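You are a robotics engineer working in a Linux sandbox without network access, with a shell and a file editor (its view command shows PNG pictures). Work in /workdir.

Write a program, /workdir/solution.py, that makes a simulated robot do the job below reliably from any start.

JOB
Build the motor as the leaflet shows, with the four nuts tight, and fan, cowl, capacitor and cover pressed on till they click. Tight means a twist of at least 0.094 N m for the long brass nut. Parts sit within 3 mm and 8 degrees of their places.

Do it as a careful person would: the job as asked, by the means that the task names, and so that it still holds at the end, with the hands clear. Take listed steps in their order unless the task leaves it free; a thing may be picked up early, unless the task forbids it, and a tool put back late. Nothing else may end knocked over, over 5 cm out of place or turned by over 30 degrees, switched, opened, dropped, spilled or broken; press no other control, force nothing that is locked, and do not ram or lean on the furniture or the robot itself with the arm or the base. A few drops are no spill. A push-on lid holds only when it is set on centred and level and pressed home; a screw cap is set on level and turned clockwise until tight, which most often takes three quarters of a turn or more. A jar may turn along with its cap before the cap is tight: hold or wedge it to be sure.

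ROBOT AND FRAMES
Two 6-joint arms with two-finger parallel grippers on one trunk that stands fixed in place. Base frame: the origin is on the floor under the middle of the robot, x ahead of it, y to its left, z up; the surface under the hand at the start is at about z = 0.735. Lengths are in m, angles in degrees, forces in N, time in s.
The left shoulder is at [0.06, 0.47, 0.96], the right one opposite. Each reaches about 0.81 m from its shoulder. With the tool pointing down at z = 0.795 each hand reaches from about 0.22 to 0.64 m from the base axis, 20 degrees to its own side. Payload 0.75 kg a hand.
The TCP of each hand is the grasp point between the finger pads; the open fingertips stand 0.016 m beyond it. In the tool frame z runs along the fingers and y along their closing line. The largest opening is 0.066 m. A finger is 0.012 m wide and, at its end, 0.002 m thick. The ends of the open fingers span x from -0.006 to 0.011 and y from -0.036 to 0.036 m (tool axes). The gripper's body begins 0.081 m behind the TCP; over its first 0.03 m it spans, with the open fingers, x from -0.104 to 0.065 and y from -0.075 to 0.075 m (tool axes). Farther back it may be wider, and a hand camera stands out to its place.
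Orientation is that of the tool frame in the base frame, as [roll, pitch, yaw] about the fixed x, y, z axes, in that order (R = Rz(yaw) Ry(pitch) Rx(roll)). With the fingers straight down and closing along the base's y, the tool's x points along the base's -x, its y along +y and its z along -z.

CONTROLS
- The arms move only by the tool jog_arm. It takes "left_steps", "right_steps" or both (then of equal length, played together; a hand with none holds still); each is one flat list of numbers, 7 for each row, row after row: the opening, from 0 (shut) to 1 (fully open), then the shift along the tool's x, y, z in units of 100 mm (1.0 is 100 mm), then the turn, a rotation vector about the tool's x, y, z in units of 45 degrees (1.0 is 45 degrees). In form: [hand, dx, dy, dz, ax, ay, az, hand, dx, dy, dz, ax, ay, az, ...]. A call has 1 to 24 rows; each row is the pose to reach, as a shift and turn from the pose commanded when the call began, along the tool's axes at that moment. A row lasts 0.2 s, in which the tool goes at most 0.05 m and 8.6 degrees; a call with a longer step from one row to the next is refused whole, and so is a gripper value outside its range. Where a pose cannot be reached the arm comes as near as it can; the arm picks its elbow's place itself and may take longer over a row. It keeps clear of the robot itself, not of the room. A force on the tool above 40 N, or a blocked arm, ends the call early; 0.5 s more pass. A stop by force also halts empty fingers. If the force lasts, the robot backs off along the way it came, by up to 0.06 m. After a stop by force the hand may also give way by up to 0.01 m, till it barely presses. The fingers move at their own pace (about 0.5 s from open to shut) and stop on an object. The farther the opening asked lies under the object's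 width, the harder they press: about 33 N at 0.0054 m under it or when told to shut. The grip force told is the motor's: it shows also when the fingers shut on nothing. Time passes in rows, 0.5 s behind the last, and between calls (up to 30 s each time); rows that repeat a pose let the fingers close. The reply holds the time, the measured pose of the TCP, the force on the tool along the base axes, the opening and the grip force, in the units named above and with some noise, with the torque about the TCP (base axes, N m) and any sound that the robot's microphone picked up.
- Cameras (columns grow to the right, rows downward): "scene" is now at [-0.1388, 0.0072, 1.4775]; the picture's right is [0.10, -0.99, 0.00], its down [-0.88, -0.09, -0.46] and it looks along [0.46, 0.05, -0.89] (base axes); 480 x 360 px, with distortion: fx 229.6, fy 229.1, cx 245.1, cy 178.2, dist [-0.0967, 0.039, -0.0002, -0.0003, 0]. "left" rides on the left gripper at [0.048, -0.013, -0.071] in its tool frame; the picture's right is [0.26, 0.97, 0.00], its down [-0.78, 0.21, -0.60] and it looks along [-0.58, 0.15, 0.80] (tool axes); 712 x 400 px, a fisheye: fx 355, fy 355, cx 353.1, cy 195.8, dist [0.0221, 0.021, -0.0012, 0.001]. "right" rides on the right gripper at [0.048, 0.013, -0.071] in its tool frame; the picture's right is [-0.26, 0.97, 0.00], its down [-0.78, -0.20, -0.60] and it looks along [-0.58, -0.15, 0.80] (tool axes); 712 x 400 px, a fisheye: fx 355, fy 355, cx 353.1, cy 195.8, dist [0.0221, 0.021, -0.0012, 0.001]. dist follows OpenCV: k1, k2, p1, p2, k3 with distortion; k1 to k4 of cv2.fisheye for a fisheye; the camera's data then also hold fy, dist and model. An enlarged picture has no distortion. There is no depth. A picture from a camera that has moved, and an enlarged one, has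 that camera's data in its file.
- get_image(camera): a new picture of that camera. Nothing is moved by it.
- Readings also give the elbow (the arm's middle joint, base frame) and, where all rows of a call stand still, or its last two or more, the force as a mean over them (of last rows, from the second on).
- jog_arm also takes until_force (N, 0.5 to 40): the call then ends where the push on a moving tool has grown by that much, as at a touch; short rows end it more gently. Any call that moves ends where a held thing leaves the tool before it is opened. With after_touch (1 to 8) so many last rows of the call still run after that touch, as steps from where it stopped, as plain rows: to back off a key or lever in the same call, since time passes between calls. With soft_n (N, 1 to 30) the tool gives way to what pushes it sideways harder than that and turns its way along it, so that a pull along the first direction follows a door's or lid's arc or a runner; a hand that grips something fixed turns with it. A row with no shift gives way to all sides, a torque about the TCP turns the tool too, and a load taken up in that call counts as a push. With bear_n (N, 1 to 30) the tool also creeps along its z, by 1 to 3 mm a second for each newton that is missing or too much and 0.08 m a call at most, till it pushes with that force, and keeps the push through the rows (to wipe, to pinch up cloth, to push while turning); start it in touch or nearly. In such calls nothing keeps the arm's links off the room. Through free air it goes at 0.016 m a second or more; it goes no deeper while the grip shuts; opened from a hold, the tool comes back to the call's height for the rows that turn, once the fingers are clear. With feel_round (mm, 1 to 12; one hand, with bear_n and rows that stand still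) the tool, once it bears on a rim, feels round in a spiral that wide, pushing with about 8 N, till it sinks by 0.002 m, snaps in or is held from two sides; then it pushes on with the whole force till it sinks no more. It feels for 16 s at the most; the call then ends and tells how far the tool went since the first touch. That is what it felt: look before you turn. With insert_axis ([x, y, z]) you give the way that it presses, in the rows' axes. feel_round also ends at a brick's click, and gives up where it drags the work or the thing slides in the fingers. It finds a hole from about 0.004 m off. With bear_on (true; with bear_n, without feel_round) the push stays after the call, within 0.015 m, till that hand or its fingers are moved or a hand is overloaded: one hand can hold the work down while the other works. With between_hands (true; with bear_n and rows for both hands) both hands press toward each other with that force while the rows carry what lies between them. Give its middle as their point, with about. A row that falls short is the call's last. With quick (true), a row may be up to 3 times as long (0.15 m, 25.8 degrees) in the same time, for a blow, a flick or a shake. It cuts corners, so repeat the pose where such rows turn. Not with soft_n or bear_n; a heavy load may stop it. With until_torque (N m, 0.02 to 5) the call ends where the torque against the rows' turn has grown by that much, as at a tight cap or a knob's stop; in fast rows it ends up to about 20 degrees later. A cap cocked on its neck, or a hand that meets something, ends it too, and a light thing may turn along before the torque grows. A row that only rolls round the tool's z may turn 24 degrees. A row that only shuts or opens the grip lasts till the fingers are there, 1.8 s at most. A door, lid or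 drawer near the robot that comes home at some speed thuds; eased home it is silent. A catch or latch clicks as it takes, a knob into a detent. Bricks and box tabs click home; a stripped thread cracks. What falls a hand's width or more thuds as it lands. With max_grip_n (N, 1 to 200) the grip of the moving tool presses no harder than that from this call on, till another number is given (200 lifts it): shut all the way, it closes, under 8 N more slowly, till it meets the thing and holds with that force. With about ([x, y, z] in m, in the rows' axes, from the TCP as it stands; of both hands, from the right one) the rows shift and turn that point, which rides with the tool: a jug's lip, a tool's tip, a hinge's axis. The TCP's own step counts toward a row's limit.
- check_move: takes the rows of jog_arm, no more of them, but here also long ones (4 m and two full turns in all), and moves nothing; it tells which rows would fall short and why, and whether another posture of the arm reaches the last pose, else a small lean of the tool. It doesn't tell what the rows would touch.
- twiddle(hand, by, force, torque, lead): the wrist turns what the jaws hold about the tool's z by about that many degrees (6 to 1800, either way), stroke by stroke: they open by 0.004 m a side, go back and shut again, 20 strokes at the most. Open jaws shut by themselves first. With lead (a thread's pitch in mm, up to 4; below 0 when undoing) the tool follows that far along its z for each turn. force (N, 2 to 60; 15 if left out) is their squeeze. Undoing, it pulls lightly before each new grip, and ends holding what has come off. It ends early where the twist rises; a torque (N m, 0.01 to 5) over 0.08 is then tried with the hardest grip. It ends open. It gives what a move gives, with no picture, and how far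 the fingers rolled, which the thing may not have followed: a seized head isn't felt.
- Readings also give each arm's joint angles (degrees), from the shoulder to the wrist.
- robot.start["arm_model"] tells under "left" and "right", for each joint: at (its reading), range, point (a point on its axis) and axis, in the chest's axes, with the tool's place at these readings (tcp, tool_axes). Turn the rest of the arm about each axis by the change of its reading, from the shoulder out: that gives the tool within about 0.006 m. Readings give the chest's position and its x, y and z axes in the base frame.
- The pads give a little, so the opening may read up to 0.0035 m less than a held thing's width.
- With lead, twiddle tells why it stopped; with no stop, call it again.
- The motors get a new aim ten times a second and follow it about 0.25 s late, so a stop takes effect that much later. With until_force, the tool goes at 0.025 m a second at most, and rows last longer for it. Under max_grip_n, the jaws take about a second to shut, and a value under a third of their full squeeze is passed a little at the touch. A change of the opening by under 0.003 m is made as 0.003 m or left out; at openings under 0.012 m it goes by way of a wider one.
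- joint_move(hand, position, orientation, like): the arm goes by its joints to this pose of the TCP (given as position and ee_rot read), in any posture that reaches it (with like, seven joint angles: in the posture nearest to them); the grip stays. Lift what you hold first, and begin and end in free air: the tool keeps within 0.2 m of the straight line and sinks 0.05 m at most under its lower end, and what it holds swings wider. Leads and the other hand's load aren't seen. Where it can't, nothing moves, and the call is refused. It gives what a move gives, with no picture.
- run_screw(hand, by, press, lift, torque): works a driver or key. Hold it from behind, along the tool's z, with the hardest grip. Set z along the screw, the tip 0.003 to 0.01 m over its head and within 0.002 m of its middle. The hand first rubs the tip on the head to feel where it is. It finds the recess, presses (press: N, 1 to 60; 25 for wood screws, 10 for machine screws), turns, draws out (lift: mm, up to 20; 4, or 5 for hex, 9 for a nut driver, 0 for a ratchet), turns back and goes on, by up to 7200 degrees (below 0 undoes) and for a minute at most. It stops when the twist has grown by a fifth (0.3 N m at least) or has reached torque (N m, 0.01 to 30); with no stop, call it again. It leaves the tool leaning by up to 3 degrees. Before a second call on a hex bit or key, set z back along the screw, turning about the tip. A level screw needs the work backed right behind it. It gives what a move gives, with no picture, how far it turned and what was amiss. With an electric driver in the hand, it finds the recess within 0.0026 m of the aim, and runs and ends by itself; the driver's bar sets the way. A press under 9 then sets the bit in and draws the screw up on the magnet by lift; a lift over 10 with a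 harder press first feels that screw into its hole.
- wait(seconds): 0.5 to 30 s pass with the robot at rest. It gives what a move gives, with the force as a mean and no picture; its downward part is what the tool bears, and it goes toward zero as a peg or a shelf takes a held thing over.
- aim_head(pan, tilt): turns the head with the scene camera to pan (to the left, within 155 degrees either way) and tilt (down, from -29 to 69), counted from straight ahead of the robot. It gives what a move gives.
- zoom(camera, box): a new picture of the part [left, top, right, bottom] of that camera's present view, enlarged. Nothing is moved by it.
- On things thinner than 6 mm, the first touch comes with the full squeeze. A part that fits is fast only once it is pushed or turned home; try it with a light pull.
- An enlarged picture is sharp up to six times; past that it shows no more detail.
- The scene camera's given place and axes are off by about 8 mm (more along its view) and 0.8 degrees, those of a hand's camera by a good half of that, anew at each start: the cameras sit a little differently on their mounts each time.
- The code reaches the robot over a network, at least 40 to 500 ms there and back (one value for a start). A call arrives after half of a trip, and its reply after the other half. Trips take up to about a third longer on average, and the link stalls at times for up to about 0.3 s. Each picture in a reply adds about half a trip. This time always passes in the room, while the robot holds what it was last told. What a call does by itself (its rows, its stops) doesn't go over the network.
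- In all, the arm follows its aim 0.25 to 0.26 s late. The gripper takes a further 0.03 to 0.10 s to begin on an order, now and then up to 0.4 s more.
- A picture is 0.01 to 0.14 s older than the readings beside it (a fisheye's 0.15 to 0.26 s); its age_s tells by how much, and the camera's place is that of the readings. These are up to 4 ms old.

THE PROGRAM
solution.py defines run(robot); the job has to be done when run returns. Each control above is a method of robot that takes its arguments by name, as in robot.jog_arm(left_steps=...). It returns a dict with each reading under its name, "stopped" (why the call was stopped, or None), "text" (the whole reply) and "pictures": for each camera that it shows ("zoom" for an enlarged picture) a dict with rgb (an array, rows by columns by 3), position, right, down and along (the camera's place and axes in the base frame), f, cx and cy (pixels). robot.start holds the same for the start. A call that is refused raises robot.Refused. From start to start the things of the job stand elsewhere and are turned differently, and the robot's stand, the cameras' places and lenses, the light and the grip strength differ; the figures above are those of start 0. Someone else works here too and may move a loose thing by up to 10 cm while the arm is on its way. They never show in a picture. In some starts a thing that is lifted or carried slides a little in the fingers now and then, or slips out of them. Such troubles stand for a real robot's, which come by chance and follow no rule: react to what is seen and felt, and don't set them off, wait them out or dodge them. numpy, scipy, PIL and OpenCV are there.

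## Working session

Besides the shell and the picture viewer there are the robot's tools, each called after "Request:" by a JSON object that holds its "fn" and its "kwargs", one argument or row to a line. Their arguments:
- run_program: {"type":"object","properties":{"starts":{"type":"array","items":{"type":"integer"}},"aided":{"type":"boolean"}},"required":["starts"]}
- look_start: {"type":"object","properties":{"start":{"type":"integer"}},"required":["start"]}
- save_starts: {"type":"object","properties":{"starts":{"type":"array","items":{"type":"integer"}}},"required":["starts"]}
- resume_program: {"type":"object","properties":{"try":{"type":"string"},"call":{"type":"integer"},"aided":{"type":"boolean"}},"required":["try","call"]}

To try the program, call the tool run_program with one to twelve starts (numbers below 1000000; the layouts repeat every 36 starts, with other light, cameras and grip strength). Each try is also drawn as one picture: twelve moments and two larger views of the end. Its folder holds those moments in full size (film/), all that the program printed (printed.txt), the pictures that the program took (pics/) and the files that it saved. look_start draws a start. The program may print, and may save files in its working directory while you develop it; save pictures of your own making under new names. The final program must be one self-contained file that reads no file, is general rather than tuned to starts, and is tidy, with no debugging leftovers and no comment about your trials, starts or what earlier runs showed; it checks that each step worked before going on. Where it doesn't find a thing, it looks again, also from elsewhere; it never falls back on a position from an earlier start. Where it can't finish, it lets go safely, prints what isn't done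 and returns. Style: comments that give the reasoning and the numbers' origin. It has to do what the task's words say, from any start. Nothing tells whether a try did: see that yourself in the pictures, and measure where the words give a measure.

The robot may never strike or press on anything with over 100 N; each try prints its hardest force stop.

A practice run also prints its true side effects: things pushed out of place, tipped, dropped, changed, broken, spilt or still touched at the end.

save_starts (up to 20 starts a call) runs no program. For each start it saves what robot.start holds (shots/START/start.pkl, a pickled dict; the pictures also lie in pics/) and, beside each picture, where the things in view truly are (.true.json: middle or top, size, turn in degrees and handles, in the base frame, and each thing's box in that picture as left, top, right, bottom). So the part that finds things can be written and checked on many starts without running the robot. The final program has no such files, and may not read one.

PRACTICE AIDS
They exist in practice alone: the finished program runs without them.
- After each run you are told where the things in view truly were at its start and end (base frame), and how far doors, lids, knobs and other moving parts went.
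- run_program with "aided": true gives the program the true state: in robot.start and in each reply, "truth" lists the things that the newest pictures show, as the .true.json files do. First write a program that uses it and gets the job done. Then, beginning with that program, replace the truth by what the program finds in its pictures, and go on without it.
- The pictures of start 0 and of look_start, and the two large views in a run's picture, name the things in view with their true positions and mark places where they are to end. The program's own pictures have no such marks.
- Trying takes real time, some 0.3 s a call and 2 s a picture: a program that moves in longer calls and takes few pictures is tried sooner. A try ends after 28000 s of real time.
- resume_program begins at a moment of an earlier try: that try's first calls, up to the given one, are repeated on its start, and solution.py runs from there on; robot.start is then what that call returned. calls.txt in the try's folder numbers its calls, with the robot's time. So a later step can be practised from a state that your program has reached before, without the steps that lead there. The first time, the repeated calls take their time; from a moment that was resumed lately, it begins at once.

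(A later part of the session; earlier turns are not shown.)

```bash
cd /workdir && cat src/m8_look.py
```

```text
# ---------------------------------------------------------------- moving and looking about the bench

FINE = np.array([2, 1.5, 1, 0.7, 0.5, 0.4]) * MM  # how far edges are sought, round by round
WIDE = np.r_[4 * MM, 3 * MM, FINE]
AREA = Kind("patch of the bench", Shape().ring(30, 0).ring(60, 0).ring(90, 0), None, 140, 0, 0, [])


def departure(kind, A, B):
    """How far apart a part's axis lies in two poses."""
    ends = np.outer([0, max(kind.height, kind.radius)], UP)
    return np.linalg.norm(apply(A, ends) - apply(B, ends), axis=1).max()


class Workshop:
    """Both arms and all cameras at the bench."""

    def __init__(self, robot):
        self.link = Link(robot)
        self.arms = [Arm(self.link, side) for side in ("left", "right")]
        for arm in self.arms:
            arm.jump(rest_joints(arm.side))
        self.head = Head(self.link)
        for arm in self.arms:
            calibrate(arm, self.head.stand)
        left, right = (arm.geometry.shoulder for arm in self.arms)
        R = rot_z(np.arctan2(right[0] - left[0], left[1] - right[1]))
        self.bench = Bench(pose((left + right - R @ (SHOULDER["left"] + SHOULDER["right"])) / 2, R))
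        self.sought = [Part(kind, pose(np.array(at) * MM)) for kind, at in NESTS]  # parts that may be at these places
        self.doubted = set()  # kinds of part that were not where the head camera saw them
        self.looked_from = {}  # for patches of the bench, the eye's place at the last search there
        self.eyes = []  # the arms whose cameras have the work in view

    def other(self, arm):
        return self.arms[1] if arm is self.arms[0] else self.arms[0]

    def by_reach(self, point):
        return sorted(self.arms, key=lambda arm: np.linalg.norm(arm.geometry.shoulder - point))

    @staticmethod
    def bulk(arm):
        """Points on a hand and its load, in the tool frame."""
        return np.vstack([hand_points(arm.width)] + ([apply(arm.held, arm.load.kind.hull)] if arm.load else []))

    def withdraw(self, arm, points):
        """Draw a hand out of a tight spot, slowly and straight: upward, or else along its fingers."""
        start, options = arm.tool, []

        def room(shift):
            return self.bench.room(apply(shifted(start, shift), points), [arm.load])

        if room(0) > 7 * MM:
            return
        for way in (UP, unit(UP - start[:3, 2]), -start[:3, 2]):
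            rooms = [room(10 * MM * way)]
            while rooms[-1] < 12 * MM and len(rooms) < 15:
                rooms.append(room(10 * MM * (len(rooms) + 1) * way))
            options.append((min(rooms), 10 * MM * len(rooms) * way))
            if min(rooms) > min(room(0), 2 * MM) - 1 * MM:
                break
        arm.glide(shifted(start, max(options, key=lambda option: option[0])[1]), 8 * MM)

    def shape_hand(self, arm, width):
        """Open or shut an empty hand, once there is room for that."""
        if abs(arm.opening * arm.JAWS - width) > 1 * MM:
            self.withdraw(arm, np.vstack([hand_points(w) for w in np.linspace(arm.width, width, 4)]))
            arm.set_jaws(width)

    def move(self, arm, q):
        self.eyes = [eye for eye in self.eyes if eye is not arm]
        self.withdraw(arm, self.bulk(arm))
        vias = route(self.bench, arm, q, self.bulk(arm), self.other(arm))
        for via in vias:
            arm.swing(via, hold=2 * (via is vias[-1]))
        if arm.load:
            arm.load.pose = arm.tool @ arm.held

    def park(self, arm):
        rest = rest_joints(arm.side)
        if np.abs(arm.q - rest).max() > 6 * DEG:
            self.move(arm, rest)
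        if not arm.in_step:
            arm.jump(rest)
        if not arm.load:
            self.shape_hand(arm, arm.JAWS)

    def meets_other(self, arm, q):
        """Would the arm pass close by the other one on its way to the joint angles q?"""
        return not passes(arm, arm.q, q, arm_balls(self.other(arm)))

    def park_both(self):
        for arm in sorted(self.arms, key=lambda arm: self.meets_other(arm, rest_joints(arm.side))):
            self.park(arm)

    def look_from(self, arm, q):
        self.park(self.other(arm))
        self.shape_hand(arm, arm.JAWS)
        self.move(arm, q)

    def view(self, arm, at, size):
        view, other = arm.look(at, size), self.other(arm)
        view.blockers.append((hand_solids(other.width), other.tool))
        return view

    def survey(self):
        """Find the loose parts anew: with the head camera, then whatever that misses with the hands' cameras."""
        bench = self.bench
        self.park_both()
        placed = [part for part in bench.parts if part.fitted or any(part is arm.load for arm in self.arms)]
        believed = [part for part in bench.parts if part not in placed] + self.sought
        bench.parts = list(placed)
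        hints = Search(bench, self.head.views()).run(believed, 0.45)
        doubtful = [part for part in bench.parts if part not in placed and part.kind in self.doubted]
        bench.parts = [part for part in bench.parts if part not in doubtful]
        areas = [Part(AREA, pose(np.array([x, y, 0]) * MM)) for y in (330, 110, -110, -330) for x in (-100, 80)]
        lost = [part.middle for part in believed if bench.missing(part.kind) and part not in bench.parts]
        areas.sort(key=lambda area: min([np.linalg.norm(area.middle - middle) for middle in lost], default=0))
        targets = doubtful + hints + areas
        try:
            while targets and any(map(bench.missing, KIT)):
                bench.ceiling = max(kind.height for kind in KIT if bench.missing(kind))
                target = targets.pop(0)
                if target.kind is AREA:
                    targets[:0] = self.search_at(target)[:2]
                elif bench.missing(target.kind) and all(np.linalg.norm(target.middle - part.middle) > 8 * MM for part in bench.parts):
                    self.search_at(target)
        finally:
            bench.ceiling = TABLE
            self.sought = [part for part in believed if bench.missing(part.kind) and part not in bench.parts]
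        print("survey: missing", [kind.name for kind in KIT if bench.missing(kind)], [(p.kind.name[:5], (p.pose[:3, 3] / MM).round().astype(int).tolist(), round(tilt_of(p.pose) / DEG)) for p in bench.loose()])  # DEV

    def search_at(self, target):
        """Look for missing parts about a target, from another side than the last time; returns the doubtful finds."""
        patch = (target.kind, *np.round(target.middle[:2] / 0.05))
        for arm in self.by_reach(target.middle):
            q = None if arm.load else viewpoint(self.bench, arm, target, beside=self.looked_from.get(patch))
            if q is not None:
                self.looked_from[patch] = (arm.geometry.tool(q) @ arm.eye)[:3, 3]
                try:
                    self.look_from(arm, q)
                except Trouble as trouble:
                    print(trouble)
                    continue
                view = self.view(arm, target.middle, max(0.14, 2 * target.kind.size + 0.06))
                self.link.robot.note("view", camera=view.camera, tool=view.tool, width=arm.width, kind=target.kind.name, T=target.pose)  # DEV
                print("  search", target.kind.name, target.middle / MM)  # DEV
                return Search(self.bench, [view], close=True).run([] if target.kind is AREA else [target], 0.4)
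        return []

    def locate(self, arm, part):
        """Measure a loose part's pose from close by."""
        kind, before = part.kind, part.pose
        view = self.view(arm, part.middle, 2 * kind.size + 0.05)
        view.blockers += self.bench.solids([part]) + [(TRAY_SHAPE, np.eye(4))]
        self.link.robot.note("view", camera=view.camera, tool=view.tool, width=arm.width, kind=kind.name, T=before)  # DEV

        def best_of(guesses, handicap):
            fitted = [refine(view, kind, T, WIDE[1:]) for T in slide(view, kind, guesses, 14 * MM, 0.7 * MM)[:4]]
            return max([(agree - handicap, T) for T, agree in fitted], key=lambda found: found[0], default=(0, before))

        found = [best_of([before @ pose(R=rot_z(a)) for a in ([0] if lies(before) else turns(kind, 2 * MM))], 0)]
        if found[0][0] < 0.72:  # it may rest in another way than was thought, or be propped on something
            pixel = view.project(part.middle)
            found += [best_of(resting_poses(kind, view, pixel, 14 * MM, lying), 0.08) for lying in {False, kind.lies}]
            T, agree = fit([(view, kind.shape)], found[0][1], doubt_for(kind, before, spread(4, 3, 8, 8)), WIDE)
            found.append((agree - 0.12, T))
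        if max(agree for agree, _ in found) < 0.55 and not kind.lies:
            found.append(best_of(propped_poses(kind, view, view.project(part.middle)), 0.12))
        agree, T = max(found, key=lambda option: option[0])
        print("   locate", [round(a, 2) for a, _ in found], d6(difference(T, before)), "at", T[:3, 3] / MM, "tilt %.1f" % (tilt_of(T) / DEG))  # DEV
        self.link.robot.note("measure", cameras=[view.camera], kind=kind.name, T=T, agree=agree)  # DEV
        if agree < 0.42:
            self.doubted.add(kind)
            raise Trouble(f"the {kind.name} is not where it was")
        part.pose = T

    def find_motor(self, view, doubt, reaches, but=(), sought=0.0):
        """Where a view shows the motor against where it is thought to be, and the share of its edges that agree.

        With `sought`, it is first slid over the picture by up to so many metres.
        """
        hands, motor, X = view.blockers, self.bench.motor(but), np.eye(4)
        view.blockers = hands + [(part.kind.shape, part.pose) for part in self.bench.parts if not part.fitted or part in but]
        if sought:
            turned = [self.bench.base @ pose(R=rot_z(turn * DEG)) @ inverse(self.bench.base) for turn in range(-12, 13, 3)]
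            X, _ = seek(view, motor, turned, sought, max(1.2 * MM, sought / 40))
        found = fit([(view, motor)], X, doubt, reaches) if len(view.outline(motor, X)[0]) > 60 else (X, 0.0)
        view.blockers = hands
        return found

    def track_motor(self, arm):
        view, doubt = self.view(arm, apply(self.bench.base, 60 * MM * UP), 0.22), spread(3, 0.3, 0.1, 2)
        X, agree = self.find_motor(view, doubt, WIDE)
        if 0 < agree < 0.45:
            far, better = self.find_motor(view, doubt, WIDE, sought=25 * MM)
            print("   wide %.2f %.2f" % (agree, better), d6(difference(far, np.eye(4))))  # DEV
            if better > agree + 0.12:
                X, agree = far, better
        print("   track %.2f" % agree, d6(difference(X, np.eye(4))), "base", self.bench.base[:2, 3] / MM)  # DEV
        if agree > 0.42 and (np.linalg.norm(X[:2, 3]) > 0.8 * MM or abs(yaw_of(X)) > 0.5 * DEG):
            self.bench.shift_motor(pose(X[:3, 3] * [1, 1, 0], rot_z(yaw_of(X))))

    def watch(self, arm, part, poses):
        """Bring the free hand's camera to see a part from another side than the arm's own, clear of the arm at these poses."""
        other = self.other(arm)
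        busy = np.vstack([arm_balls(arm)] + [arm_balls(arm, arm.geometry.joints(T)) for T in poses])
        q = viewpoint(self.bench, other, part, [(hand_solids(arm.width), poses[0])], busy, (poses[0] @ arm.eye)[:3, 3])
        if q is None or self.meets_other(other, q):
            self.park(other)
        if q is not None and np.abs(q - other.q).max() > 4 * DEG:
            self.shape_hand(other, other.JAWS)
            self.move(other, q)
        self.eyes = [arm] if q is None else [arm, other]

    def gather_round(self, part):
        """Bring the cameras of both empty hands to a part on the motor."""
        for arm in self.by_reach(part.middle):
            q = viewpoint(self.bench, arm, part)
            if q is not None:
                self.look_from(arm, q)
                self.track_motor(arm)
                return self.watch(arm, part, [arm.tool])
        raise Trouble(f"no hand can look at the {part.kind.name}")

    def views_of(self, part, eyes, at_motor=True):
        """Enlarged pictures of a part. At the motor, each camera's pose is corrected by what it shows of that."""
        views = [self.view(eye, part.middle, 2 * max(part.kind.size + 12 * MM, 32 * MM)) for eye in eyes]
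        for view, eye in zip(views, eyes):
            self.link.robot.note("view", camera=view.camera, tool=view.tool, width=eye.width, kind=part.kind.name, T=part.pose)  # DEV
            if at_motor:
                X, agree = self.find_motor(view, spread(0.6, 0.6, 0.12, 0.12), FINE[1:], [part])
                crept, better = self.find_motor(view, spread(2.5, 0.6, 0.12, 1), WIDE, [part])
                print("    align %.2f %.2f" % (agree, better), (apply(X, part.middle) - part.middle) / MM, (apply(crept, part.middle) - part.middle) / MM)  # DEV
                if max(agree, better - 0.06) > 0.5:
                    view.camera = inverse(crept if better - 0.06 > agree else X) @ view.camera
            view.blockers += self.bench.solids([part])
        return views

    def measure(self, part, views, doubt, guesses):
        """The pose that fits views best, of those near the guesses, and the share of the part's edges that agree.

        Parallel edges can mimic each other, so the pose that was expected gets the benefit of a small doubt.
        """
        kind, items = part.kind, [(view, part.kind.shape) for view in views]
        fits = [fit(items, T, doubt_for(kind, T, doubt), FINE) for T in guesses]
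        T, agree = max(fits, key=lambda found: found[1] - min(0.06, 20 * departure(kind, found[0], part.pose)))
        print("   measure %.2f" % agree, d6(difference(T, part.pose)), "at", apply(inverse(self.bench.base), T[:3, 3]) / MM, "tilt %.1f" % (tilt_of(T) / DEG))  # DEV
        self.link.robot.note("measure", cameras=[v.camera for v in views], kind=kind.name, T=T, agree=agree)  # DEV
        return T, agree
```

```bash
cd /workdir && cat src/m9_a_fit.py
```

```text
# ---------------------------------------------------------------- taking parts up and putting them in

HOVER = 28 * MM  # how far above its work a hand waits and looks


class Fitter(Workshop):
    """Takes parts up and puts them in. A hand's `plan` tells how it holds its load and where that is to go."""

    def inspect(self, arm, part, T=None):
        """Look at a part; if there is room and a clear sight, from just where the tool will go in to take it at T."""
        before = None if T is None else backed(T, LOOK_FROM)
        handy = (T is not None and self.bench.room(apply(before, hand_points(arm.JAWS))) > 8 * MM
                 and hidden_share(self.bench, part, (before @ arm.eye)[:3, 3]) < 0.25)
        q = arm.posture(before) if handy else viewpoint(self.bench, arm, part)
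        if q is None:
            raise Trouble(f"the {arm.side} hand cannot look at the {part.kind.name}")
        self.look_from(arm, q)
        self.locate(arm, part)

    def grip(self, plan, T, way):
        """Close the hand on a part, with the tool at T, coming from the direction `way`."""
        arm, part, grasp = plan.arm, plan.part, plan.grasp
        # While the jaws shut, the hand creeps on by about a millimetre.
        arm.close_in(shifted(T, 0.9 * MM * way), grasp.pad, way, 1.1 * MM, depth_counts=1)
        if 0 < grasp.height < 1 * MM:  # for a thin ring on the tray, the fingertips have to be right down
            arm.bear(grasp.pad, 2)
        arm.set_jaws(0, max_grip_n=part.kind.squeeze)
        print("   grip", d6(difference(inverse(T) @ arm.tool, np.eye(4))), "width %.1f force %.1f" % (arm.width / MM, arm.reading("finger_force")))  # DEV
        if abs(arm.width - grasp.width) > 4 * MM:
            raise Trouble(f"the fingers missed the {part.kind.name}")
        slip = inverse(arm.tool) @ T
        slip[1, 3] -= apply(slip, grasp.pad)[1]  # the jaws centre it between them
        arm.load, arm.plan, arm.held, arm.gripped = part, plan, slip @ inverse(grasp.tool), arm.width

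    def take(self, plan):
        arm, grasp = plan.arm, plan.grasp
        T = plan.pick
        way = UP if plan.from_above else -T[:3, 2]
        self.park(self.other(arm))
        self.shape_hand(arm, grasp.wide)
        if np.linalg.norm(apply(arm.tool, grasp.pad) - apply(T, grasp.pad) - 40 * MM * way) > 15 * MM or arm.tool[:3, 1] @ T[:3, 1] < 0.98:
            self.move(arm, arm.posture(shifted(T, 30 * MM * way)))
        self.grip(plan, T, way)
        T = arm.tool
        if plan.drag.any():
            arm.glide(shifted(T, 12 * MM * UP), 6 * MM)
            arm.glide(shifted(T, plan.drag + 15 * MM * UP), 10 * MM)
        arm.glide(shifted(T, plan.drag + 30 * MM * UP), 6 * MM, hold=1)

    def sight_load(self, plan, at_motor=True):
        """Measure how the load sits in the fingers; returns how far that is from what was thought."""
        arm, part, kind = plan.arm, plan.part, plan.part.kind
        expected = part.pose = arm.tool @ arm.held
        views, doubt = self.views_of(part, self.eyes if at_motor else [arm], at_motor), spread(1.5, 1.5, 2, 2)
        slid = [seek(view, kind.shape, [expected], 7 * MM, 0.6 * MM, level=False)[0] for view in views]
        T, agree = self.measure(part, views, doubt, [expected] + slid)
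        if agree < 0.6:  # it may have swung about the line between the pads
            pad = arm.tool @ pose(plan.grasp.pad)
            swung = [pad @ pose(R=rot_y(a * DEG)) @ inverse(pad) @ expected for a in range(-45, 46, 5)]
            T, agree = self.measure(part, views, doubt, [T] + [seek(view, kind.shape, swung, 10 * MM, 0.6 * MM, level=False)[0] for view in views])
        if agree > 0.35:
            part.pose, arm.held = T, inverse(arm.tool) @ T
        plan.grasp = copy.copy(plan.grasp)
        plan.grasp.tool = inverse(arm.held)
        return departure(kind, part.pose, expected)

    def plan_load(self, arm, goal, afresh=False):
        """Where to take the load, as it truly sits in the fingers: where it was to go if possible, else to a free spot."""
        old, part = arm.plan, arm.load
        moved = self.sight_load(old, at_motor=False)

        def plan_to(target):
            return plan_placing(self.bench, arm, part, old.grasp, target)

        plan = Plan(np.inf) if afresh else plan_to(old.goal) or (old if moved < 3 * MM else Plan(np.inf))
        for onward in (goal if goal and goal.kind is part.kind else None, None):
            plan = plan or plan_via_spot(self.bench, self.arms, part, onward, plan_to)
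        arm.plan = plan or plan_putting_down(self.bench, arm, old.grasp)
        return arm.plan

    def fetch(self, goal, afresh):
        """Get a part for a goal into a hand in such a way that it can be put there; returns the plan for that.

        With `afresh`, a part that is already held is set down and taken anew.
        """
        seen, good_enough = [], 8
        for _ in range(16):
            for arm in self.arms:
                if arm.load:
                    plan = self.plan_load(arm, goal, afresh)
                    print("  carry", describe(plan))  # DEV
                    if plan.goal is goal:
                        return plan
                    self.set_aside(plan)
                    seen, good_enough = [], good_enough + 4
            parts, afresh = self.bench.loose(goal.kind), False
            plan = (plan_job(self.bench, self.arms, [part for part, _ in seen[-1:] if part in parts], goal, good_enough)
                    or plan_job(self.bench, self.arms, parts, goal, good_enough))
            if plan: print("  plan t=%.0f" % self.link.readings["time_s"], describe(plan))  # DEV
            unseen = [part for part in parts if all(part is not other for other, _ in seen)]
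            if (plan.part, plan.arm) in seen:
                self.take(plan)
            elif plan:
                self.inspect(plan.arm, plan.part, None if plan.from_above else plan.pick)
                seen.append((plan.part, plan.arm))
            elif unseen:  # that there is no grasp may be due to a badly known pose
                seen.append((unseen[0], self.by_reach(unseen[0].middle)[0]))
                self.inspect(*seen[-1][::-1])
            else:
                break
        raise Trouble(f"no {goal.kind.name} is to be {'had' if self.bench.loose(goal.kind) else 'seen'}")

    def height(self, plan):
        """The height of the part's foot, going by the hand."""
        return (apply(plan.arm.tool, plan.grasp.pad) - apply(plan.tool(0), plan.grasp.pad))[2]

    def sink(self, plan, T, floor):
        """Go straight down from T, where a fine approach has ended, till the part's foot is at the height `floor` or
        the hand is held up; returns whether it got there."""
        arm = plan.arm
        top = now = self.height(plan)
        gone, free = 0.0, arm.borne
        while now - floor > 0.6 * MM:
            # The arm gives about 1 mm for 1.7 N, so 6 mm at a time cannot build up much force unnoticed.
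            step = np.clip(now - floor + 0.5 * MM, 2 * MM, 6 * MM)
            arm.run_along(T, -UP, np.linspace(gone, gone + step, 4) / MM)
            gone, before, now = gone + step, now, self.height(plan)
            print("    sink", apply(inverse(self.bench.base) @ arm.tool @ inverse(plan.grasp.tool), np.zeros(3)) / MM, "short %.1f" % ((gone - top + now) / MM), arm.reading("contact_force"))  # DEV
            free = min(free, arm.borne)
            if before - now > 0.6 * step:
                top = now + gone
            elif gone - (top - now) > (3 if arm.borne > free + 4 else 6.5) * MM:
                return False
        return True

    def let_go(self, plan):
        arm = plan.arm
        arm.load = None
        arm.set_jaws(plan.grasp.loose)
        self.link.call("wait", seconds=0.5)
        arm.glide(shifted(arm.tool, 25 * MM * UP), 6 * MM, hold=1)

    def set_aside(self, plan):
        arm, spot = plan.arm, plan.goal
        self.park(self.other(arm))
        self.move(arm, arm.posture(plan.tool(spot.clear)))
        self.sight_load(plan, at_motor=False)
        T = plan.tool(4 * MM)
        arm.close_in(T, plan.grasp.pad, within=3 * MM)
        self.sink(plan, T, -2 * MM)
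        arm.bear(plan.grasp.pad, 0)
        plan.part.pose = spot.rest(plan.R)
        self.let_go(plan)

    def bring(self, plan, z, sweep=0.0):
        """Take the hand to a little above where it has its part at the height z, and the other hand's camera to watch."""
        arm, part, goal = plan.arm, plan.part, plan.goal
        above = plan.tool(max(goal.clear, z + HOVER))
        q = arm.posture(above)
        if self.meets_other(arm, q) or self.meets_other(arm, arm.posture(plan.tool(z, sweep))):
            self.park(self.other(arm))
        self.move(arm, q)
        self.track_motor(arm)
        if goal.clear > z + HOVER + 8 * MM:
            arm.glide(plan.tool(z + HOVER), 8 * MM)
        if arm.load:
            part.pose = goal.pose(z, plan.R)
        self.watch(arm, part, [plan.tool(z), plan.tool(z, sweep), plan.tool(goal.home, sweep / 2), above])

    def lean_of(self, goal):
        """How far the top of the part at a goal stands beside its place."""
        if goal is None or self.gap(goal) is None:
            return np.zeros(3)
        return (apply(goal.part.pose, goal.kind.height * UP) - goal.pose(0)[:3, 3]) * [1, 1, 0]

    def ease_in(self, plan, T):
        """Go down from T with a thin ring, which gives way in the fingers so easily that only the cameras can tell
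        whether it enters; returns whether it has."""
        part, goal, gone = plan.part, plan.goal, 0.0
        for _ in range(3):
            step = self.height(plan) - goal.release
            plan.arm.run_along(T, -UP, np.linspace(gone, gone + step, 4) / MM)
            gone, slid = gone + step, self.sight_load(plan)
            # A tilted washer still falls down its rod, but a tilted bearing jams in its seat.
            if np.linalg.norm((part.pose - goal.pose(0))[:2, 3]) > 1.5 * MM or part.kind is BEARING and tilt_of(part.pose) > 5 * DEG:
                return False
            if part.pose[2, 3] < goal.caught or slid > 1.2 * MM:
                break
        return part.pose[2, 3] < goal.caught

    def lower(self, plan):
        """Lower the load into its place, as far as it goes without force."""
        arm, part, goal = plan.arm, plan.part, plan.goal
        # If it is held up again and again, the aim is tried a little to each side.
        nudges = [np.array([x, y, 0]) * MM for x, y in ((0, 0), (0, 0), (1, 0), (-1, 0), (0, 1), (0, -1))]
        attitude, slid = plan.tool(0)[:3, :3], self.sight_load(plan)
        aim = self.lean_of(goal.onto)
        for attempt in range(9):
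            if slid > 4 * MM or np.linalg.norm(rot_vector(plan.tool(0)[:3, :3] @ attitude.T)) > 6 * DEG:
                raise Trouble(f"the {part.kind.name} has shifted in the fingers")
            T = shifted(plan.tool(max(goal.entry + 2.5 * MM, goal.release)), aim + nudges[0] * (not goal.gently))
            arm.close_in(T, arm.held[:3, 3])
            slid = self.sight_load(plan)
            off = part.pose[:3, 3] - goal.pose(0)[:3, 3] - aim - nudges[0] * (not goal.gently)
            if np.linalg.norm(off[:2]) > goal.within + 0.15 * attempt * MM:
                continue
            if goal.gently:
                if self.ease_in(plan, T):
                    return
            else:
                down = self.sink(plan, T, goal.release)
                if down or self.height(plan) < goal.caught:
                    if goal.release == goal.home or not down:
                        arm.bear(plan.grasp.pad, 0)
                    return
            arm.glide(shifted(T, (HOVER - 2.5 * MM) * UP), 6 * MM)
            nudges, slid, aim = nudges[1:] + nudges[:1], self.sight_load(plan), self.lean_of(goal.onto)
        raise Trouble(f"the {part.kind.name} does not go in")

    def insert(self, plan):
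        part, goal = plan.part, plan.goal
        self.bring(plan, goal.entry)
        self.link.clicked = self.link.thudded = False
        try:
            self.lower(plan)
        except Trouble as trouble:
            if plan.arm.load:
                raise
            print(trouble)  # right over its place, so it may well have fallen in
        part.pose = goal.pose(np.clip(self.height(plan), goal.home, max(goal.entry, goal.release)), plan.R)
        goal.part, goal.plan, part.fitted = part, plan, True
        self.let_go(plan)

    def gap(self, goal):
        """How far the part that has been let go at a goal stands above its place; None if it is not seen there."""
        part, kind, before = goal.part, goal.kind, goal.part.pose
        if not self.eyes:
            self.gather_round(part)
        R, top = rot_z(yaw_of(inverse(goal.site) @ before)), max(before[2, 3], goal.home) + 3 * MM
        guesses = [goal.pose(z, R @ rot_z(spin)) for z in np.linspace(goal.home, top, 2 + int((top - goal.home) / (2.5 * MM)))
                   for spin in (turns(kind, 2.5 * MM) if kind in (NUT, FAN) else [0])]
        part.pose = goal.pose((before[2, 3] + goal.home) / 2)
        views = self.views_of(part, self.eyes)
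        part.pose = goal.pose(before[2, 3] if kind is NUT else goal.home)
        T, agree = self.measure(part, views, spread(0.6, 2, 3, 8), guesses)
        # The shield's bare lug looks half like a washer.
        there = (agree > (0.6 if kind is WASHER else 0.48) and np.linalg.norm((T - goal.pose(0))[:2, 3]) < 3.5 * MM
                 and T[2, 3] > goal.home - 1.5 * MM)
        part.pose = T if there else before
        return T[2, 3] - goal.home + kind.radius * max(0, tilt_of(T) - 2 * DEG) if there else None

    def reach_for(self, goal, grasp_at, sweep=0.0):
        """Bring an empty hand to above the part that stands at a goal; returns the plan."""
        z = max(goal.part.pose[2, 3], goal.home)
        for heights in ([z, goal.home], [z]):
            plans = [plan_touch(self.bench, [arm], goal, grasp_at, heights, sweep) for arm in self.arms]
            plan = min(plans, key=lambda plan: plan.cost - 0.5 * (plan.arm in self.eyes[:1]))
            if plan:
                print("  touch t=%.0f" % self.link.readings["time_s"], describe(plan))  # DEV
                self.shape_hand(plan.arm, plan.grasp.loose)
                self.bring(plan, z, sweep)
                return plan
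        raise Trouble(f"no hand can get at the {goal.kind.name} on the motor")

    def tamp(self, goal, width, most):
        """Press on a part's top with the fingertips, harder and harder, up to `most` newtons or a click."""
        askew, rise = (inverse(goal.site) @ goal.part.pose)[:2, 2], goal.kind.radius * np.sin(tilt_of(goal.part.pose))
        if goal.kind is BEARING and goal.gently and tilt_of(goal.part.pose) > 4 * DEG:  # jammed askew: press its high side
            goal, width = copy.copy(goal), 0
            goal.at = goal.at - 0.55 * goal.kind.radius * unit(askew)
        plan = self.reach_for(goal, lambda lean: Tamp(goal.kind, lean, width))
        arm, pad, force = plan.arm, plan.grasp.pad, 6.0
        T = plan.tool(max(goal.part.pose[2, 3], goal.home) + rise + 3.5 * MM)
        arm.close_in(T, pad, within=0.9 * MM)
        self.sink(plan, T, goal.home - 1 * MM)
        for _ in range(9):
            arm.bear(pad, force)
            print("    press %.0f" % force, (apply(arm.tool, pad) - apply(plan.tool(goal.home), pad)) / MM, arm.reading("contact_force"))  # DEV
            astray = self.height(plan) < goal.home - 3 * MM or np.linalg.norm((apply(arm.tool, pad) - apply(T, pad))[:2]) > 5 * MM
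            if self.link.clicked or astray or arm.borne > most - 1.5:
                break
            force = min(force + np.clip(most - arm.borne, 2, 6), most + 5)
        arm.bear(pad, 0)
        arm.glide(shifted(arm.tool, 25 * MM * UP), 6 * MM, hold=1)
        self.shape_hand(arm, max(width, 30 * MM))

    def strayed(self, goal, surely):
        """Has a part left its goal? Unless it `surely` has, it has to turn up somewhere on the bench."""
        part, missing = goal.part, self.bench.missing(goal.kind)
        self.bench.parts.remove(part)
        try:
            self.survey()
        finally:
            if surely or self.bench.missing(goal.kind) <= missing:
                goal.part = None
            else:
                self.bench.parts.append(part)
        return goal.part is None

    def seat(self, goal):
        """See to it that the part which has been let go at a goal is home."""
        # Push fits go home under 24 N at most, and the force reading is off by some newtons; the others only slide.
        presses = list(zip(itertools.cycle(goal.tamps), (31, 35) if goal.clicks else (12, 20)))
        while not (goal.clicks and self.link.clicked):
            gap, fell, self.link.thudded = self.gap(goal), self.link.thudded, False
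            # Thin rings are hard to make out in their places, and come to no harm by a press; other parts may topple.
            if (fell or gap is None and not (presses and goal.kind.height < 9 * MM)) and self.strayed(goal, fell and gap is None):
                raise Trouble(f"the {goal.kind.name} has not stayed in its place")
            if not goal.clicks and gap is not None and gap < goal.slack:
                break
            if presses:
                width, force = presses.pop(0)
                self.tamp(goal, width * MM, force)
            elif goal.clicks or (gap or 0) > 2.6 * MM:
                goal.stuck = True
                raise Trouble(f"the {goal.kind.name} is stuck short of its place")
            else:
                break
        for done in filter(None, (goal, goal.onto)):
            z = done.part.pose[2, 3] if done.kind is NUT else done.home
            done.part.pose = done.pose(z, done.plan.R if done.fold else rot_z(yaw_of(inverse(done.site) @ done.part.pose)))

    def extract(self, goal):
        """Take a stuck part out again, the way that it went in."""
        plan, part = goal.plan, goal.part
        arm, z, goal.stuck = plan.arm, part.pose[2, 3], False
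        self.shape_hand(arm, plan.grasp.loose)
        self.bring(plan, z)
        self.grip(plan, plan.tool(z), UP)
        arm.load, free = None, arm.borne
        arm.glide(shifted(arm.tool, 6 * MM * UP), 2 * MM)
        if free - arm.borne > part.kind.weight + 8:
            arm.bear(plan.grasp.pad, 0)
            raise Trouble(f"the {goal.kind.name} does not come out with a light pull")
        arm.load, goal.part, part.fitted = part, None, False
        arm.glide(plan.tool(goal.entry + HOVER), 4 * MM)

    def free_hands(self):
        for arm in self.arms:
            if not arm.load and arm.opening == 0:
                arm.set_jaws(arm.width + 6 * MM)
                self.link.call("wait", seconds=0.5)
            self.withdraw(arm, self.bulk(arm))

    def persist(self, work):
        """Do a piece of work; after a mishap get the hands clear, look at the bench and try again."""
        for attempt in range(8):
            try:
                if attempt:
                    self.free_hands()
                    if not any(arm.load for arm in self.arms):
                        self.survey()
                return work(attempt)
            except Trouble as trouble:
                print(f"{trouble}; trying again")
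                last = trouble
        raise last

    def put_in(self, goal, attempt):
        if goal.stuck:
            self.extract(goal)
        if goal.part is None:
            self.insert(self.fetch(goal, afresh=attempt % 3 == 2 and goal.kind is not ROTOR))  # which cannot stand
        self.seat(goal)

    def stand_down(self):
        """Set down what is held, and draw both hands back."""
        self.free_hands()
        for arm in self.arms:
            if arm.load:
                self.set_aside(self.plan_load(arm, None, afresh=True))
        self.park_both()
```

```bash
cd /workdir && cat src/m9_b_job.py; cat exp11.py; cat build.py; cat devlog.py; cat dev.py; cat ed.py
```

```text
# ---------------------------------------------------------------- the nuts

FLAT = 60 * DEG
LEAD = 1 * MM / 6  # what a nut sinks for each flat: the M6 thread has a pitch of 1 mm


class Mechanic(Fitter):
    """Also runs the nuts down, a flat at a time: over the motor a hand has to lean, so its wrist cannot spin them."""

    def stroke(self, plan, z, shift, steps):
        """Take a new grip on the nut at the height z and turn it on, while the hand goes by `shift`; returns whether it resisted.

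        A nut that resists wedges the jaws apart. For that its corners need the grip force (about 33 N) times a flat's
        length (7.45 mm): some 0.25 N m, well over the 0.094 N m that are asked for. The turn is made in several
        `steps`, so that it stops there: once past the corners, the jaws would twist the nut back.
        """
        arm = plan.arm
        path = [arm.posture(shifted(plan.tool(z, share * FLAT), shift * min(1, 3 * share))) for share in np.linspace(0, 1, 9)]
        back = arm.aims_for(path[:plan.turned][::-1] or path[:1], path[plan.turned])
        aims = [arm.aim] + back + back[-1:] * 2
        arm.drive(aims, [plan.grasp.loose / arm.JAWS] * (len(aims) - 1) + [0], max_grip_n=NUT.squeeze)
        narrowest, plan.turned = arm.width, 0
        if not 10 * MM < narrowest < 16 * MM:
            raise Trouble("the fingers missed the nut")
        widths = [narrowest]  # DEV
        for aims in np.array_split(arm.aims_for(path[1:], path[0]), steps):
            arm.drive(aims)
            plan.turned += len(aims)
            widths.append(arm.width)  # DEV
            if arm.width > narrowest + 0.45 * MM:
                break
            narrowest = min(narrowest, arm.width)
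        print("    stroke z %.1f" % (z / MM), np.array(widths) / MM, (apply(arm.tool, plan.grasp.pad) - apply(plan.tool(z), plan.grasp.pad)) / MM, arm.reading("contact_force"), arm.reading("ft_torque"))  # DEV
        return arm.width > narrowest + 0.45 * MM

    def nut_height(self, goal, expected):
        """The height of a nut's foot as the cameras see it, or else as expected."""
        goal.part.pose = goal.pose(expected, rot_z(yaw_of(inverse(goal.site) @ goal.part.pose)))
        return expected if self.gap(goal) is None else goal.part.pose[2, 3]

    def run_down(self, goal, snug=False):
        """Turn a nut till it is tight, or if only `snug` till it is nearly down; returns how many strokes that took."""
        def wrench(lean):
            grasp = Grasp(NUT, 0, lean, 12.9 * MM, 0, NUT.grip)
            grasp.loose = grasp.width + 8 * MM  # the corners pass with 3 mm to spare on each side
            return grasp

        plan = self.reach_for(goal, wrench, FLAT)
        z, strokes, stalled = self.nut_height(goal, goal.part.pose[2, 3]), 0, 0
        plan.arm.close_in(plan.tool(z), plan.grasp.pad, within=0.8 * MM)
        tight = False
        while not tight and not (snug and z < goal.home + 0.75 * MM):
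            near = z < goal.home + 1.1 * MM and not snug
            count = 8 if near else int(np.clip(round((z - goal.home - (0.6 if snug else 0.9) * MM) / LEAD), 1, 12))
            # The arm's friction makes each stroke nudge the motor the same way, so the hand leans against its drift.
            start, drift = z, self.bench.base[:3, 3]
            pull = -unit(drift) * np.clip(0.6 * (np.linalg.norm(drift) - 1.5 * MM), 0, 2 * MM)
            for _ in range(count):
                # Till the thread has caught, the hand bears on it with a few newtons.
                starting = z > goal.home + 4 * MM and (stalled or strokes < 4)
                tight = self.stroke(plan, z, -2 * MM * UP if starting else pull - LEAD * UP, 4 if near or stalled else 1)
                strokes, z = strokes + 1, max(z - LEAD, goal.home)
                if tight:
                    break
            self.track_motor(plan.arm)
            seen = self.nut_height(goal, z)
            stalled = stalled + 1 if near or seen > z + 0.6 * (start - z) + 0.3 * MM else 0
            z = seen if stalled else (z + seen) / 2
            goal.part.pose[2, 3] = z
            if z > goal.home + 2.6 * MM and (stalled > 1 or stalled and tight):
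                goal.stuck = True
                raise Trouble("a nut does not run down its rod")
            tight &= z < goal.home + 2.6 * MM
            if stalled > 3 and not tight:
                raise Trouble("a nut does not get tight")
        self.let_go(plan)
        return strokes

    def screw_on(self, goal, attempt, snug=False):
        if goal.stuck or goal.part is None or attempt:
            self.put_in(goal, attempt)
        return self.run_down(goal, snug)

    def fit_nuts(self, goals):
        """Fit the four nuts, crosswise.

        A nut that is tightened alone tips the end shield over the stator's rim. So the first one waits just above its
        washer till the opposite one is tight. Then all are gone over, till four in a row no longer turn.
        """
        first, opposite, *others = goals
        self.persist(lambda attempt: self.screw_on(first, attempt, snug=True))
        firm = 0
        for goal in [opposite, first, *others] * 4:
            strokes = self.persist(lambda attempt: self.screw_on(goal, attempt))
            print("nut done in", strokes, "strokes t=%.0f" % self.link.readings["time_s"])  # DEV
            firm = firm + 1 if strokes <= 1 else 1
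            if firm == 4:
                break


# ---------------------------------------------------------------- the job

def leaflet(site):
    """The leaflet's steps after the base, each as its name and its goals. The heights follow from the parts' sizes."""
    rods = [rectangle(ROD, ROD, 0)[k][:2] for k in (0, 2, 1, 3)]
    rotor = Goal(site, ROTOR, (0, 0), 147, 59, 17.3, 17.3, caught=45, slack=2.5, tamps=[0])
    return [
        ("wave spring", [Goal(site, SPRING, (0, 0), 147, 53, 56.5, 41.9, slack=3, tamps=[17])]),
        ("lower bearing", [Goal(site, BEARING, (0, 0), 147, 51.2, 48, 43.3, tamps=[15], gently=True)]),
        ("stator", [Goal(site, STATOR, (0, 0), 147, 46.75, 41.65, 41.65, slack=2.2, tamps=[55])]),
        ("rotor", [rotor]),
        ("upper bearing", [Goal(site, BEARING, (0, 0), 172, 144, 103.3, 103.3, tamps=[15], onto=rotor)]),
        ("top end shield", [Goal(site, SHIELD, (0, 0), 165, 135, 103.6, 103.6, caught=124, fold=4, tamps=[30])]),
        # A held washer would catch in the thread, so it is let go as soon as the rod's tip is through it.
        ("washers", [Goal(site, WASHER, rod, 160, 131.9, 129.8, 119.5, within=0.6, caught=131.2, slack=2, tamps=[8.5], gently=True)
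                     for rod in rods]),
        ("nuts", [Goal(site, NUT, rod, 160, 131.9, 127.6, 121.65, slack=8, tamps=[0]) for rod in rods]),
        ("slinger ring", [Goal(site, SLINGER, (0, 0), 172, 143.5, 127.4, 127.4, slack=1.5, tamps=[12.5])]),
        ("fan", [Goal(site, FAN, (0, 0), 172, 143.5, 138, 133.2, caught=142, tamps=[0], clicks=True)]),
        ("cowl", [Goal(site, COWL, (0, 0), 172, 147, 121, 119.65, tamps=[20, 55], clicks=True)]),
        ("cover", [Goal(site, COVER, BOX, 64, 34, 30, 27.6, caught=31.5, fold=2, tamps=[20], clicks=True)]),
        ("capacitor", [Goal(site, CAPACITOR, CUP, 58, 27.85, 13, 7.8, caught=18, tamps=[8], clicks=True)])]


def run(robot):
    try:
        mechanic = Mechanic(robot)
    except Trouble as trouble:
        print(f"Nothing is done: {trouble}.")
        return
    steps = leaflet(mechanic.bench.base)
    try:
        mechanic.persist(lambda attempt: attempt or mechanic.survey())
        while steps:
            goals = steps[0][1]
            if goals[0].kind is NUT:
                mechanic.fit_nuts(goals)
            else:
                for goal in goals:
                    mechanic.persist(lambda attempt: mechanic.put_in(goal, attempt))
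            steps.pop(0)
    except Trouble as trouble:
        print(f"Not done: {', '.join(name for name, _ in steps)} ({trouble}).")
    try:
        mechanic.stand_down()
    except Trouble as trouble:
        print(f"The hands are not clear: {trouble}.")
class Stop(BaseException): pass
def main(robot):
    cap=globals().get('CAP',2000); nuts=globals().get('NUTS','place'); tries=globals().get('TRIES',4)
    call=Link.call
    def capped(self,control,**k):
        if self.readings['time_s']>cap: raise Stop()
        return call(self,control,**k)
    Link.call=capped
    def persist(self, work):
        for attempt in range(tries):
            try:
                if attempt:
                    self.free_hands()
                    if not any(arm.load for arm in self.arms): self.survey()
                return work(attempt)
            except Trouble as trouble:
                say(f"  t={self.link.readings['time_s']:.0f} {trouble}"); last=trouble
        raise last
    Fitter.persist=persist
    done=[]
    try:
        m=Mechanic(robot); steps=leaflet(m.bench.base); broken=False
        m.persist(lambda attempt: attempt or m.survey())
        for name,goals in steps:
            if broken and name not in ('cover','capacitor'): continue
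            print('=====',name,'t=%.0f call %d'%(m.link.readings['time_s'],len(robot.log))); robot.note('step',name=name)
            try:
                if goals[0].kind is NUT and nuts=='full': m.fit_nuts(goals)
                else:
                    for goal in goals: m.persist(lambda attempt: m.put_in(goal,attempt))
                done.append('%s %.0f'%(name.split()[-1][:4],m.link.readings['time_s']))
            except Exception as e:
                say('FAILED',name,repr(e)); print(traceback.format_exc()); broken=broken or name in ('stator','rotor','top end shield')
                try: m.stand_down()
                except Exception as e: say('stand_down',repr(e)); print(traceback.format_exc())
            robot.save()
        m.stand_down()
    except Stop: say('time cap')
    finally: say(', '.join(done))
"""python3 build.py [exp.py ...] [RUN:checkpoint]: concatenates src modules (+ dev logging, an experiment, a saved state) into solution.py"""
import glob,sys,pickle,re
t='\n\n\n'.join(open(f).read().strip('\n') for f in sorted(glob.glob('/workdir/src/m[0-9]_*.py')))+'\n'
if len(sys.argv)>1:
    t+='\n\n'+open('/workdir/devlog.py').read()+'\nSTATE=None\n'
    for f in sys.argv[1:]:
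        if ':' in f:
            run,name=f.split(':'); d=glob.glob(f'/workdir/runs/{run}*')[-1]; log,notes=pickle.load(open(d+'/log.pkl','rb'))
            i,_,k=[n for n in notes if n[1]=='checkpoint' and n[2]['name']==name][-1]
            L=[l for l in open(d+'/calls.txt') if re.match(r'\s*\d',l)]; off=len(L)-(len(log)-1)
            print(d.split('/')[-1],'log index',i,'time',log[i][2]['time_s'],'->',L[i+off-1][:100].strip())
            t+=f"\nSTATE={k['state']!r}\n"
        elif '=' in f: t+='\n'+f+'\n'
        else: t+='\n\n'+open(f).read()
open('/workdir/solution.py','w').write(t); compile(t,'s','exec'); print(len(t.split('\n')),'lines')
import pickle, time, traceback, os, base64, zlib
np.set_printoptions(precision=2, suppress=True, linewidth=200)
def d6(d): return f"{d[:3]*1000} {np.degrees(d[3:])}"
class Log:
    def __init__(s, robot): s.r=robot; s.log=[('start',{},robot.start)]; s.start=robot.start; s.Refused=robot.Refused; s.notes=[]; s.truth={}
    def __getattr__(s, n):
        def f(**k):
            t0=time.time(); rep=getattr(s.r,n)(**k); keep=dict(rep); keep['real']=time.time()-t0
            if rep.get('pictures'): keep['pictures']={c:{a:b for a,b in p.items() if a!='rgb'} for c,p in rep['pictures'].items()}
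            s.log.append((n,k,keep)); return rep
        return f
    def note(s, tag, **k): s.notes.append((len(s.log)-1,tag,k))
    def save(s): pickle.dump((s.log,s.notes),open('log.pkl','wb'))
def _globals_by_id(): return {id(v):k for k,v in globals().items() if isinstance(v,(Kind,Shape,Goal,type)) or callable(v)}
def freeze(obj):
    import io; names=_globals_by_id()
    class P(pickle.Pickler):
        def persistent_id(s,o):
            if isinstance(o,Log): return ('robot',)
            if isinstance(o,(Kind,Shape)) and id(o) in names: return ('g',names[id(o)])
            if isinstance(o,type) and o.__module__==Kind.__module__: return ('g',o.__name__)
            if isinstance(o,np.ndarray) and o.ndim==3 and o.size>50000: return ('z',o.shape,str(o.dtype))
            if isinstance(o,dict) and 'truth' in o: return ('d',pickle.dumps({k:v for k,v in o.items() if k not in('truth','pictures')}))
        def reducer_override(s,o):
            if type(o).__module__==Kind.__module__ and not isinstance(o,type): return (object.__new__,(type(o),),o.__dict__)
            return NotImplemented
    b=io.BytesIO(); P(b,2).dump(obj); return base64.b64encode(zlib.compress(b.getvalue())).decode()
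def thaw(text,robot):
    import io
    class U(pickle.Unpickler):
        def persistent_load(s,p): return robot if p[0]=='robot' else globals()[p[1]] if p[0]=='g' else np.zeros(p[1],p[2]) if p[0]=='z' else pickle.loads(p[1])
    return U(io.BytesIO(zlib.decompress(base64.b64decode(text)))).load()
def checkpoint(robot,name,obj):
    robot.wait(seconds=0.5); robot.note('checkpoint',name=name,state=freeze(obj)); robot.save()
def run(robot):
    t0=time.time(); c0=time.process_time(); robot=Log(robot)
    try: main(robot)
    except Exception: print(traceback.format_exc()); say(traceback.format_exc()[-300:])
    robot.save(); say('calls',len(robot.log),'real %.0f cpu %.0f'%(time.time()-t0,time.process_time()-c0))
import builtins
_out=open('out.txt','w')
def print(*a,**k): builtins.print(*a,file=_out,flush=True)
def say(*a): print(*a); builtins.print(*a)

def describe(pl):
    T=pl.tool(0)
    return (f"{pl.part.kind.name} {pl.arm.side} lean {pl.grasp.lean/DEG:.0f} head {np.degrees(np.arctan2(-T[0,1],T[1,1])):.0f} cost {pl.cost:.1f}"+(f" drag {pl.drag/MM}" if pl.drag is not None and pl.drag.any() else '')
            +' above'*pl.from_above+(f" -> spot {pl.goal.at/MM} lying {pl.goal.lying} tilt {tilt_of(pl.R)/DEG:.0f}" if isinstance(pl.goal,Spot) else '')+(' ahead %.1f'%(pl.grasp.style[2]/MM) if pl.grasp.style[2] else ''))
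import glob,pickle,json,sys,time
from mont import mont
for f in sorted(glob.glob('/workdir/src/m[0-9]_*.py')): exec(compile(open(f).read(),f,'exec'))
np.set_printoptions(precision=2,suppress=True,linewidth=200)
from scipy.optimize import least_squares
def load(d): return pickle.load(open(glob.glob(f'/workdir/runs/{d}/log.pkl')[0],'rb'))
def jr(side,rep):
    m=1 if side=='right' else -1
    return np.radians(np.array(rep[side+'_joint angles'])[[0,1,3,4,5,6]]*[m,1,1,m,1,m])
def tr(side,rep): return pose(rep[side+'_position'],Rotation.from_euler('xyz',rep[side+'_ee_rot'],degrees=True).as_matrix())
def paint(view,items,s=1,gamma=1.0):
    im=cv2.resize(view.rgb[:,:,::-1],None,fx=s,fy=s,interpolation=cv2.INTER_CUBIC)
    if gamma!=1: im=(255*(im/255.)**gamma).astype(np.uint8)
    cols=[(0,255,0),(0,0,255),(255,255,0),(255,0,255),(0,255,255)]
    for k,(shape,T) in enumerate(items):
        for u,v in view.outline(shape,T)[1]: cv2.circle(im,(int(round(((u+.5)*s-.5)*16)),int(round(((v+.5)*s-.5)*16))),14,cols[k%5],-1,cv2.LINE_AA,4)
    return im
def d6(d): return f"{d[:3]*1000} {np.degrees(d[3:])}"
def bundle(items,make,D,reaches,spread,fixed=(),verbose=True):
    """items: list of dict(view,T,key,arg); poses shared by key; make(D,arg)->Shape. Joint fit of dims and poses."""
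    keys=[k for k in D if k not in fixed]; D=dict(D); pk=sorted(set(i['key'] for i in items),key=str); T0={i['key']:i['T'] for i in items}; T=dict(T0)
    for reach in reaches:
        A=[];B=[];W=[];S=[]
        for it in items:
            v=it['view']; X=T[it['key']]; sh=make(D,it.get('arg')); eye=apply(inverse(X),v.camera[:3,3])
            P0,tg=sh.outline(eye); P=apply(X,P0); uv=v.project(P); ok=~sh.hides(P0,eye,0.1*MM)&v.contains(uv)&~v.blocked(P)
            if ok.sum()<6: continue
            P=P[ok]; uv=uv[ok]; al=unit(v.project(P+1e-4*tg[ok]@X[:3,:3].T)-uv); n=np.c_[al[:,1],-al[:,0]]
            sc=v.pixels_per_metre(P.mean(0)); off,st=v.edges_near(uv,n,max(2,reach*sc))
            pull=np.column_stack([((v.project(P+d)-uv)*n).sum(1)/1e-4 for d in 1e-4*np.eye(3)])/sc
            J=np.zeros((len(P),len(keys)+6*len(pk))); j=len(keys)+6*pk.index(it['key']); J[:,j:j+6]=np.c_[pull,np.cross(P-X[:3,3],pull)]
            for j,k in enumerate(keys):
                J[:,j]=((apply(X,make({**D,k:D[k]+0.01},it.get('arg')).outline(eye)[0])[ok]-P)*pull).sum(1)/0.01/MM
            A.append(J);B.append(off/sc);W.append(np.clip((st-.1)/.4,0,1)*it.get('w',1));S.append(np.full(len(P),max(reach/3,.6/sc)))
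        A,B,W,S=map(np.concatenate,(A,B,W,S)); x=np.zeros(A.shape[1])
        K=np.r_[np.full(len(keys),1/(3*MM)**2),np.tile(1/np.square(spread),len(pk))]; x0=np.r_[np.zeros(len(keys)),np.concatenate([difference(T[k],T0[k]) for k in pk])]
        for _ in range(5):
            w=W/(1+((B-A@x)/S)**2)**2/(0.4*MM)**2; H=A.T*w@A+np.diag(K); x=np.linalg.solve(H,A.T@(w*B)-K*x0)
        for j,k in enumerate(keys): D[k]+=x[j]/MM
        for j,k in enumerate(pk): T[k]=nudged(T[k],x[len(keys)+6*j:][:6])
    sd=np.sqrt(np.diag(np.linalg.inv(H)))/MM
    if verbose: print('med res mm',np.median(np.abs(B-A@x)[W>.5])/MM,{k:f'{D[k]:.2f}~{sd[j]:.2f}' for j,k in enumerate(keys)})
    return D,T
class Pic(dict):
    def __missing__(s,k):
        if k=='rgb': return cv2.imread(s['file'])[:,:,::-1].copy()
        raise KeyError(k)
def load2(d):
    d=glob.glob(f'/workdir/runs/{d}')[-1]; log,notes=pickle.load(open(d+'/log.pkl','rb'))
    fs=[f for f in sorted(glob.glob(d+'/pics/*.png'),key=lambda f:int(f.split('/')[-1].split('_')[0]))]
    n=sum(len(r.get('pictures') or {}) for m,k,r in log[1:]); fs=fs[len(fs)-n:]; i=0
    for m,k,r in log[1:]:
        for c in (r.get('pictures') or {}): r['pictures'][c]=Pic(r['pictures'][c],file=fs[i]); i+=1
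    return log,notes
def noted_view(log,note):
    i,tag,k=note; v=View(list(log[i][2]['pictures'].values())[0],k['camera']); v.tool=k.get('tool')
    if 'width' in k: v.blockers=[(hand_solids(k['width']),k['tool'])]
    return v
def state(run,name):
    import base64,zlib,io
    log,notes=load(run); k=[n for n in notes if n[1]=='checkpoint' and n[2]['name']==name][-1]
    class U(pickle.Unpickler):
        def persistent_load(s,p): return None if p[0]=='robot' else globals()[p[1]] if p[0]=='g' else np.zeros(p[1],p[2]) if p[0]=='z' else pickle.loads(p[1])
    return U(io.BytesIO(zlib.decompress(base64.b64decode(k[2]['state'])))).load(),log,notes
def restored(run,k):
    """A Mechanic in the state that replay.py froze."""
    S=pickle.load(open(f'/workdir/tmp/{run}_states.pkl','rb'))[k]; log,notes=load2(run); KK={k.name:k for k in KIT}
    class Rb:
        start=log[0][2]
        def note(s,*a,**k): pass
    m=object.__new__(Mechanic); m.link=Link(Rb()); m.arms=[Arm(m.link,s) for s in ('left','right')]
    m.link.readings=[r for _,_,r in log[:S['i']+1] if 'left_position' in r][-1]
    m.bench=Bench(S['stand']); m.bench.base[:]=S['base']
    for n,T,f in S['parts']: p=Part(KK[n],T); p.fitted=f; m.bench.parts.append(p)
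    for a,s in zip(m.arms,S['arms']):
        a.geometry=Geometry(a.side,s['stand']); a.geometry._set(s['numbers']); a.eye,a.given_eye,a.aim,a.opening,a.held=s['eye'],s['given_eye'],s['aim'],s['opening'],s['held']
        if s['load'] is not None:
            a.load=m.bench.parts[s['load']]; g=object.__new__(Grasp); g.__dict__.update(s['grasp']); a.plan=Plan(0,a.load,None,a,g)
    m.eyes=[]; m.sought=[]; m.doubted=set(); m.looked_from={}
    return m,S,log,notes
def sub(f,a,b,n=1):
    t=open(f).read(); assert t.count(a)>=1,(f,a); open(f,'w').write(t.replace(a,b) if n==0 else t.replace(a,b,n))
def between(f,a,b,new):
    t=open(f).read(); i=t.index(a); j=t.index(b,i) if b else len(t); open(f,'w').write(t[:i]+new+t[j:])
M1,M2,M3,M4,M5,M6,M7,M8,M9=['/workdir/src/'+x for x in ('m1_geom.py','m2_vision.py','m3_shapes.py','m4_arm.py','m5_plan.py','m6_find.py','m7_setup.py','m8_handle.py','m9_job.py')]
M8='/workdir/src/m8_look.py'; MA='/workdir/src/m9_a_fit.py'; MB='/workdir/src/m9_b_job.py'
```

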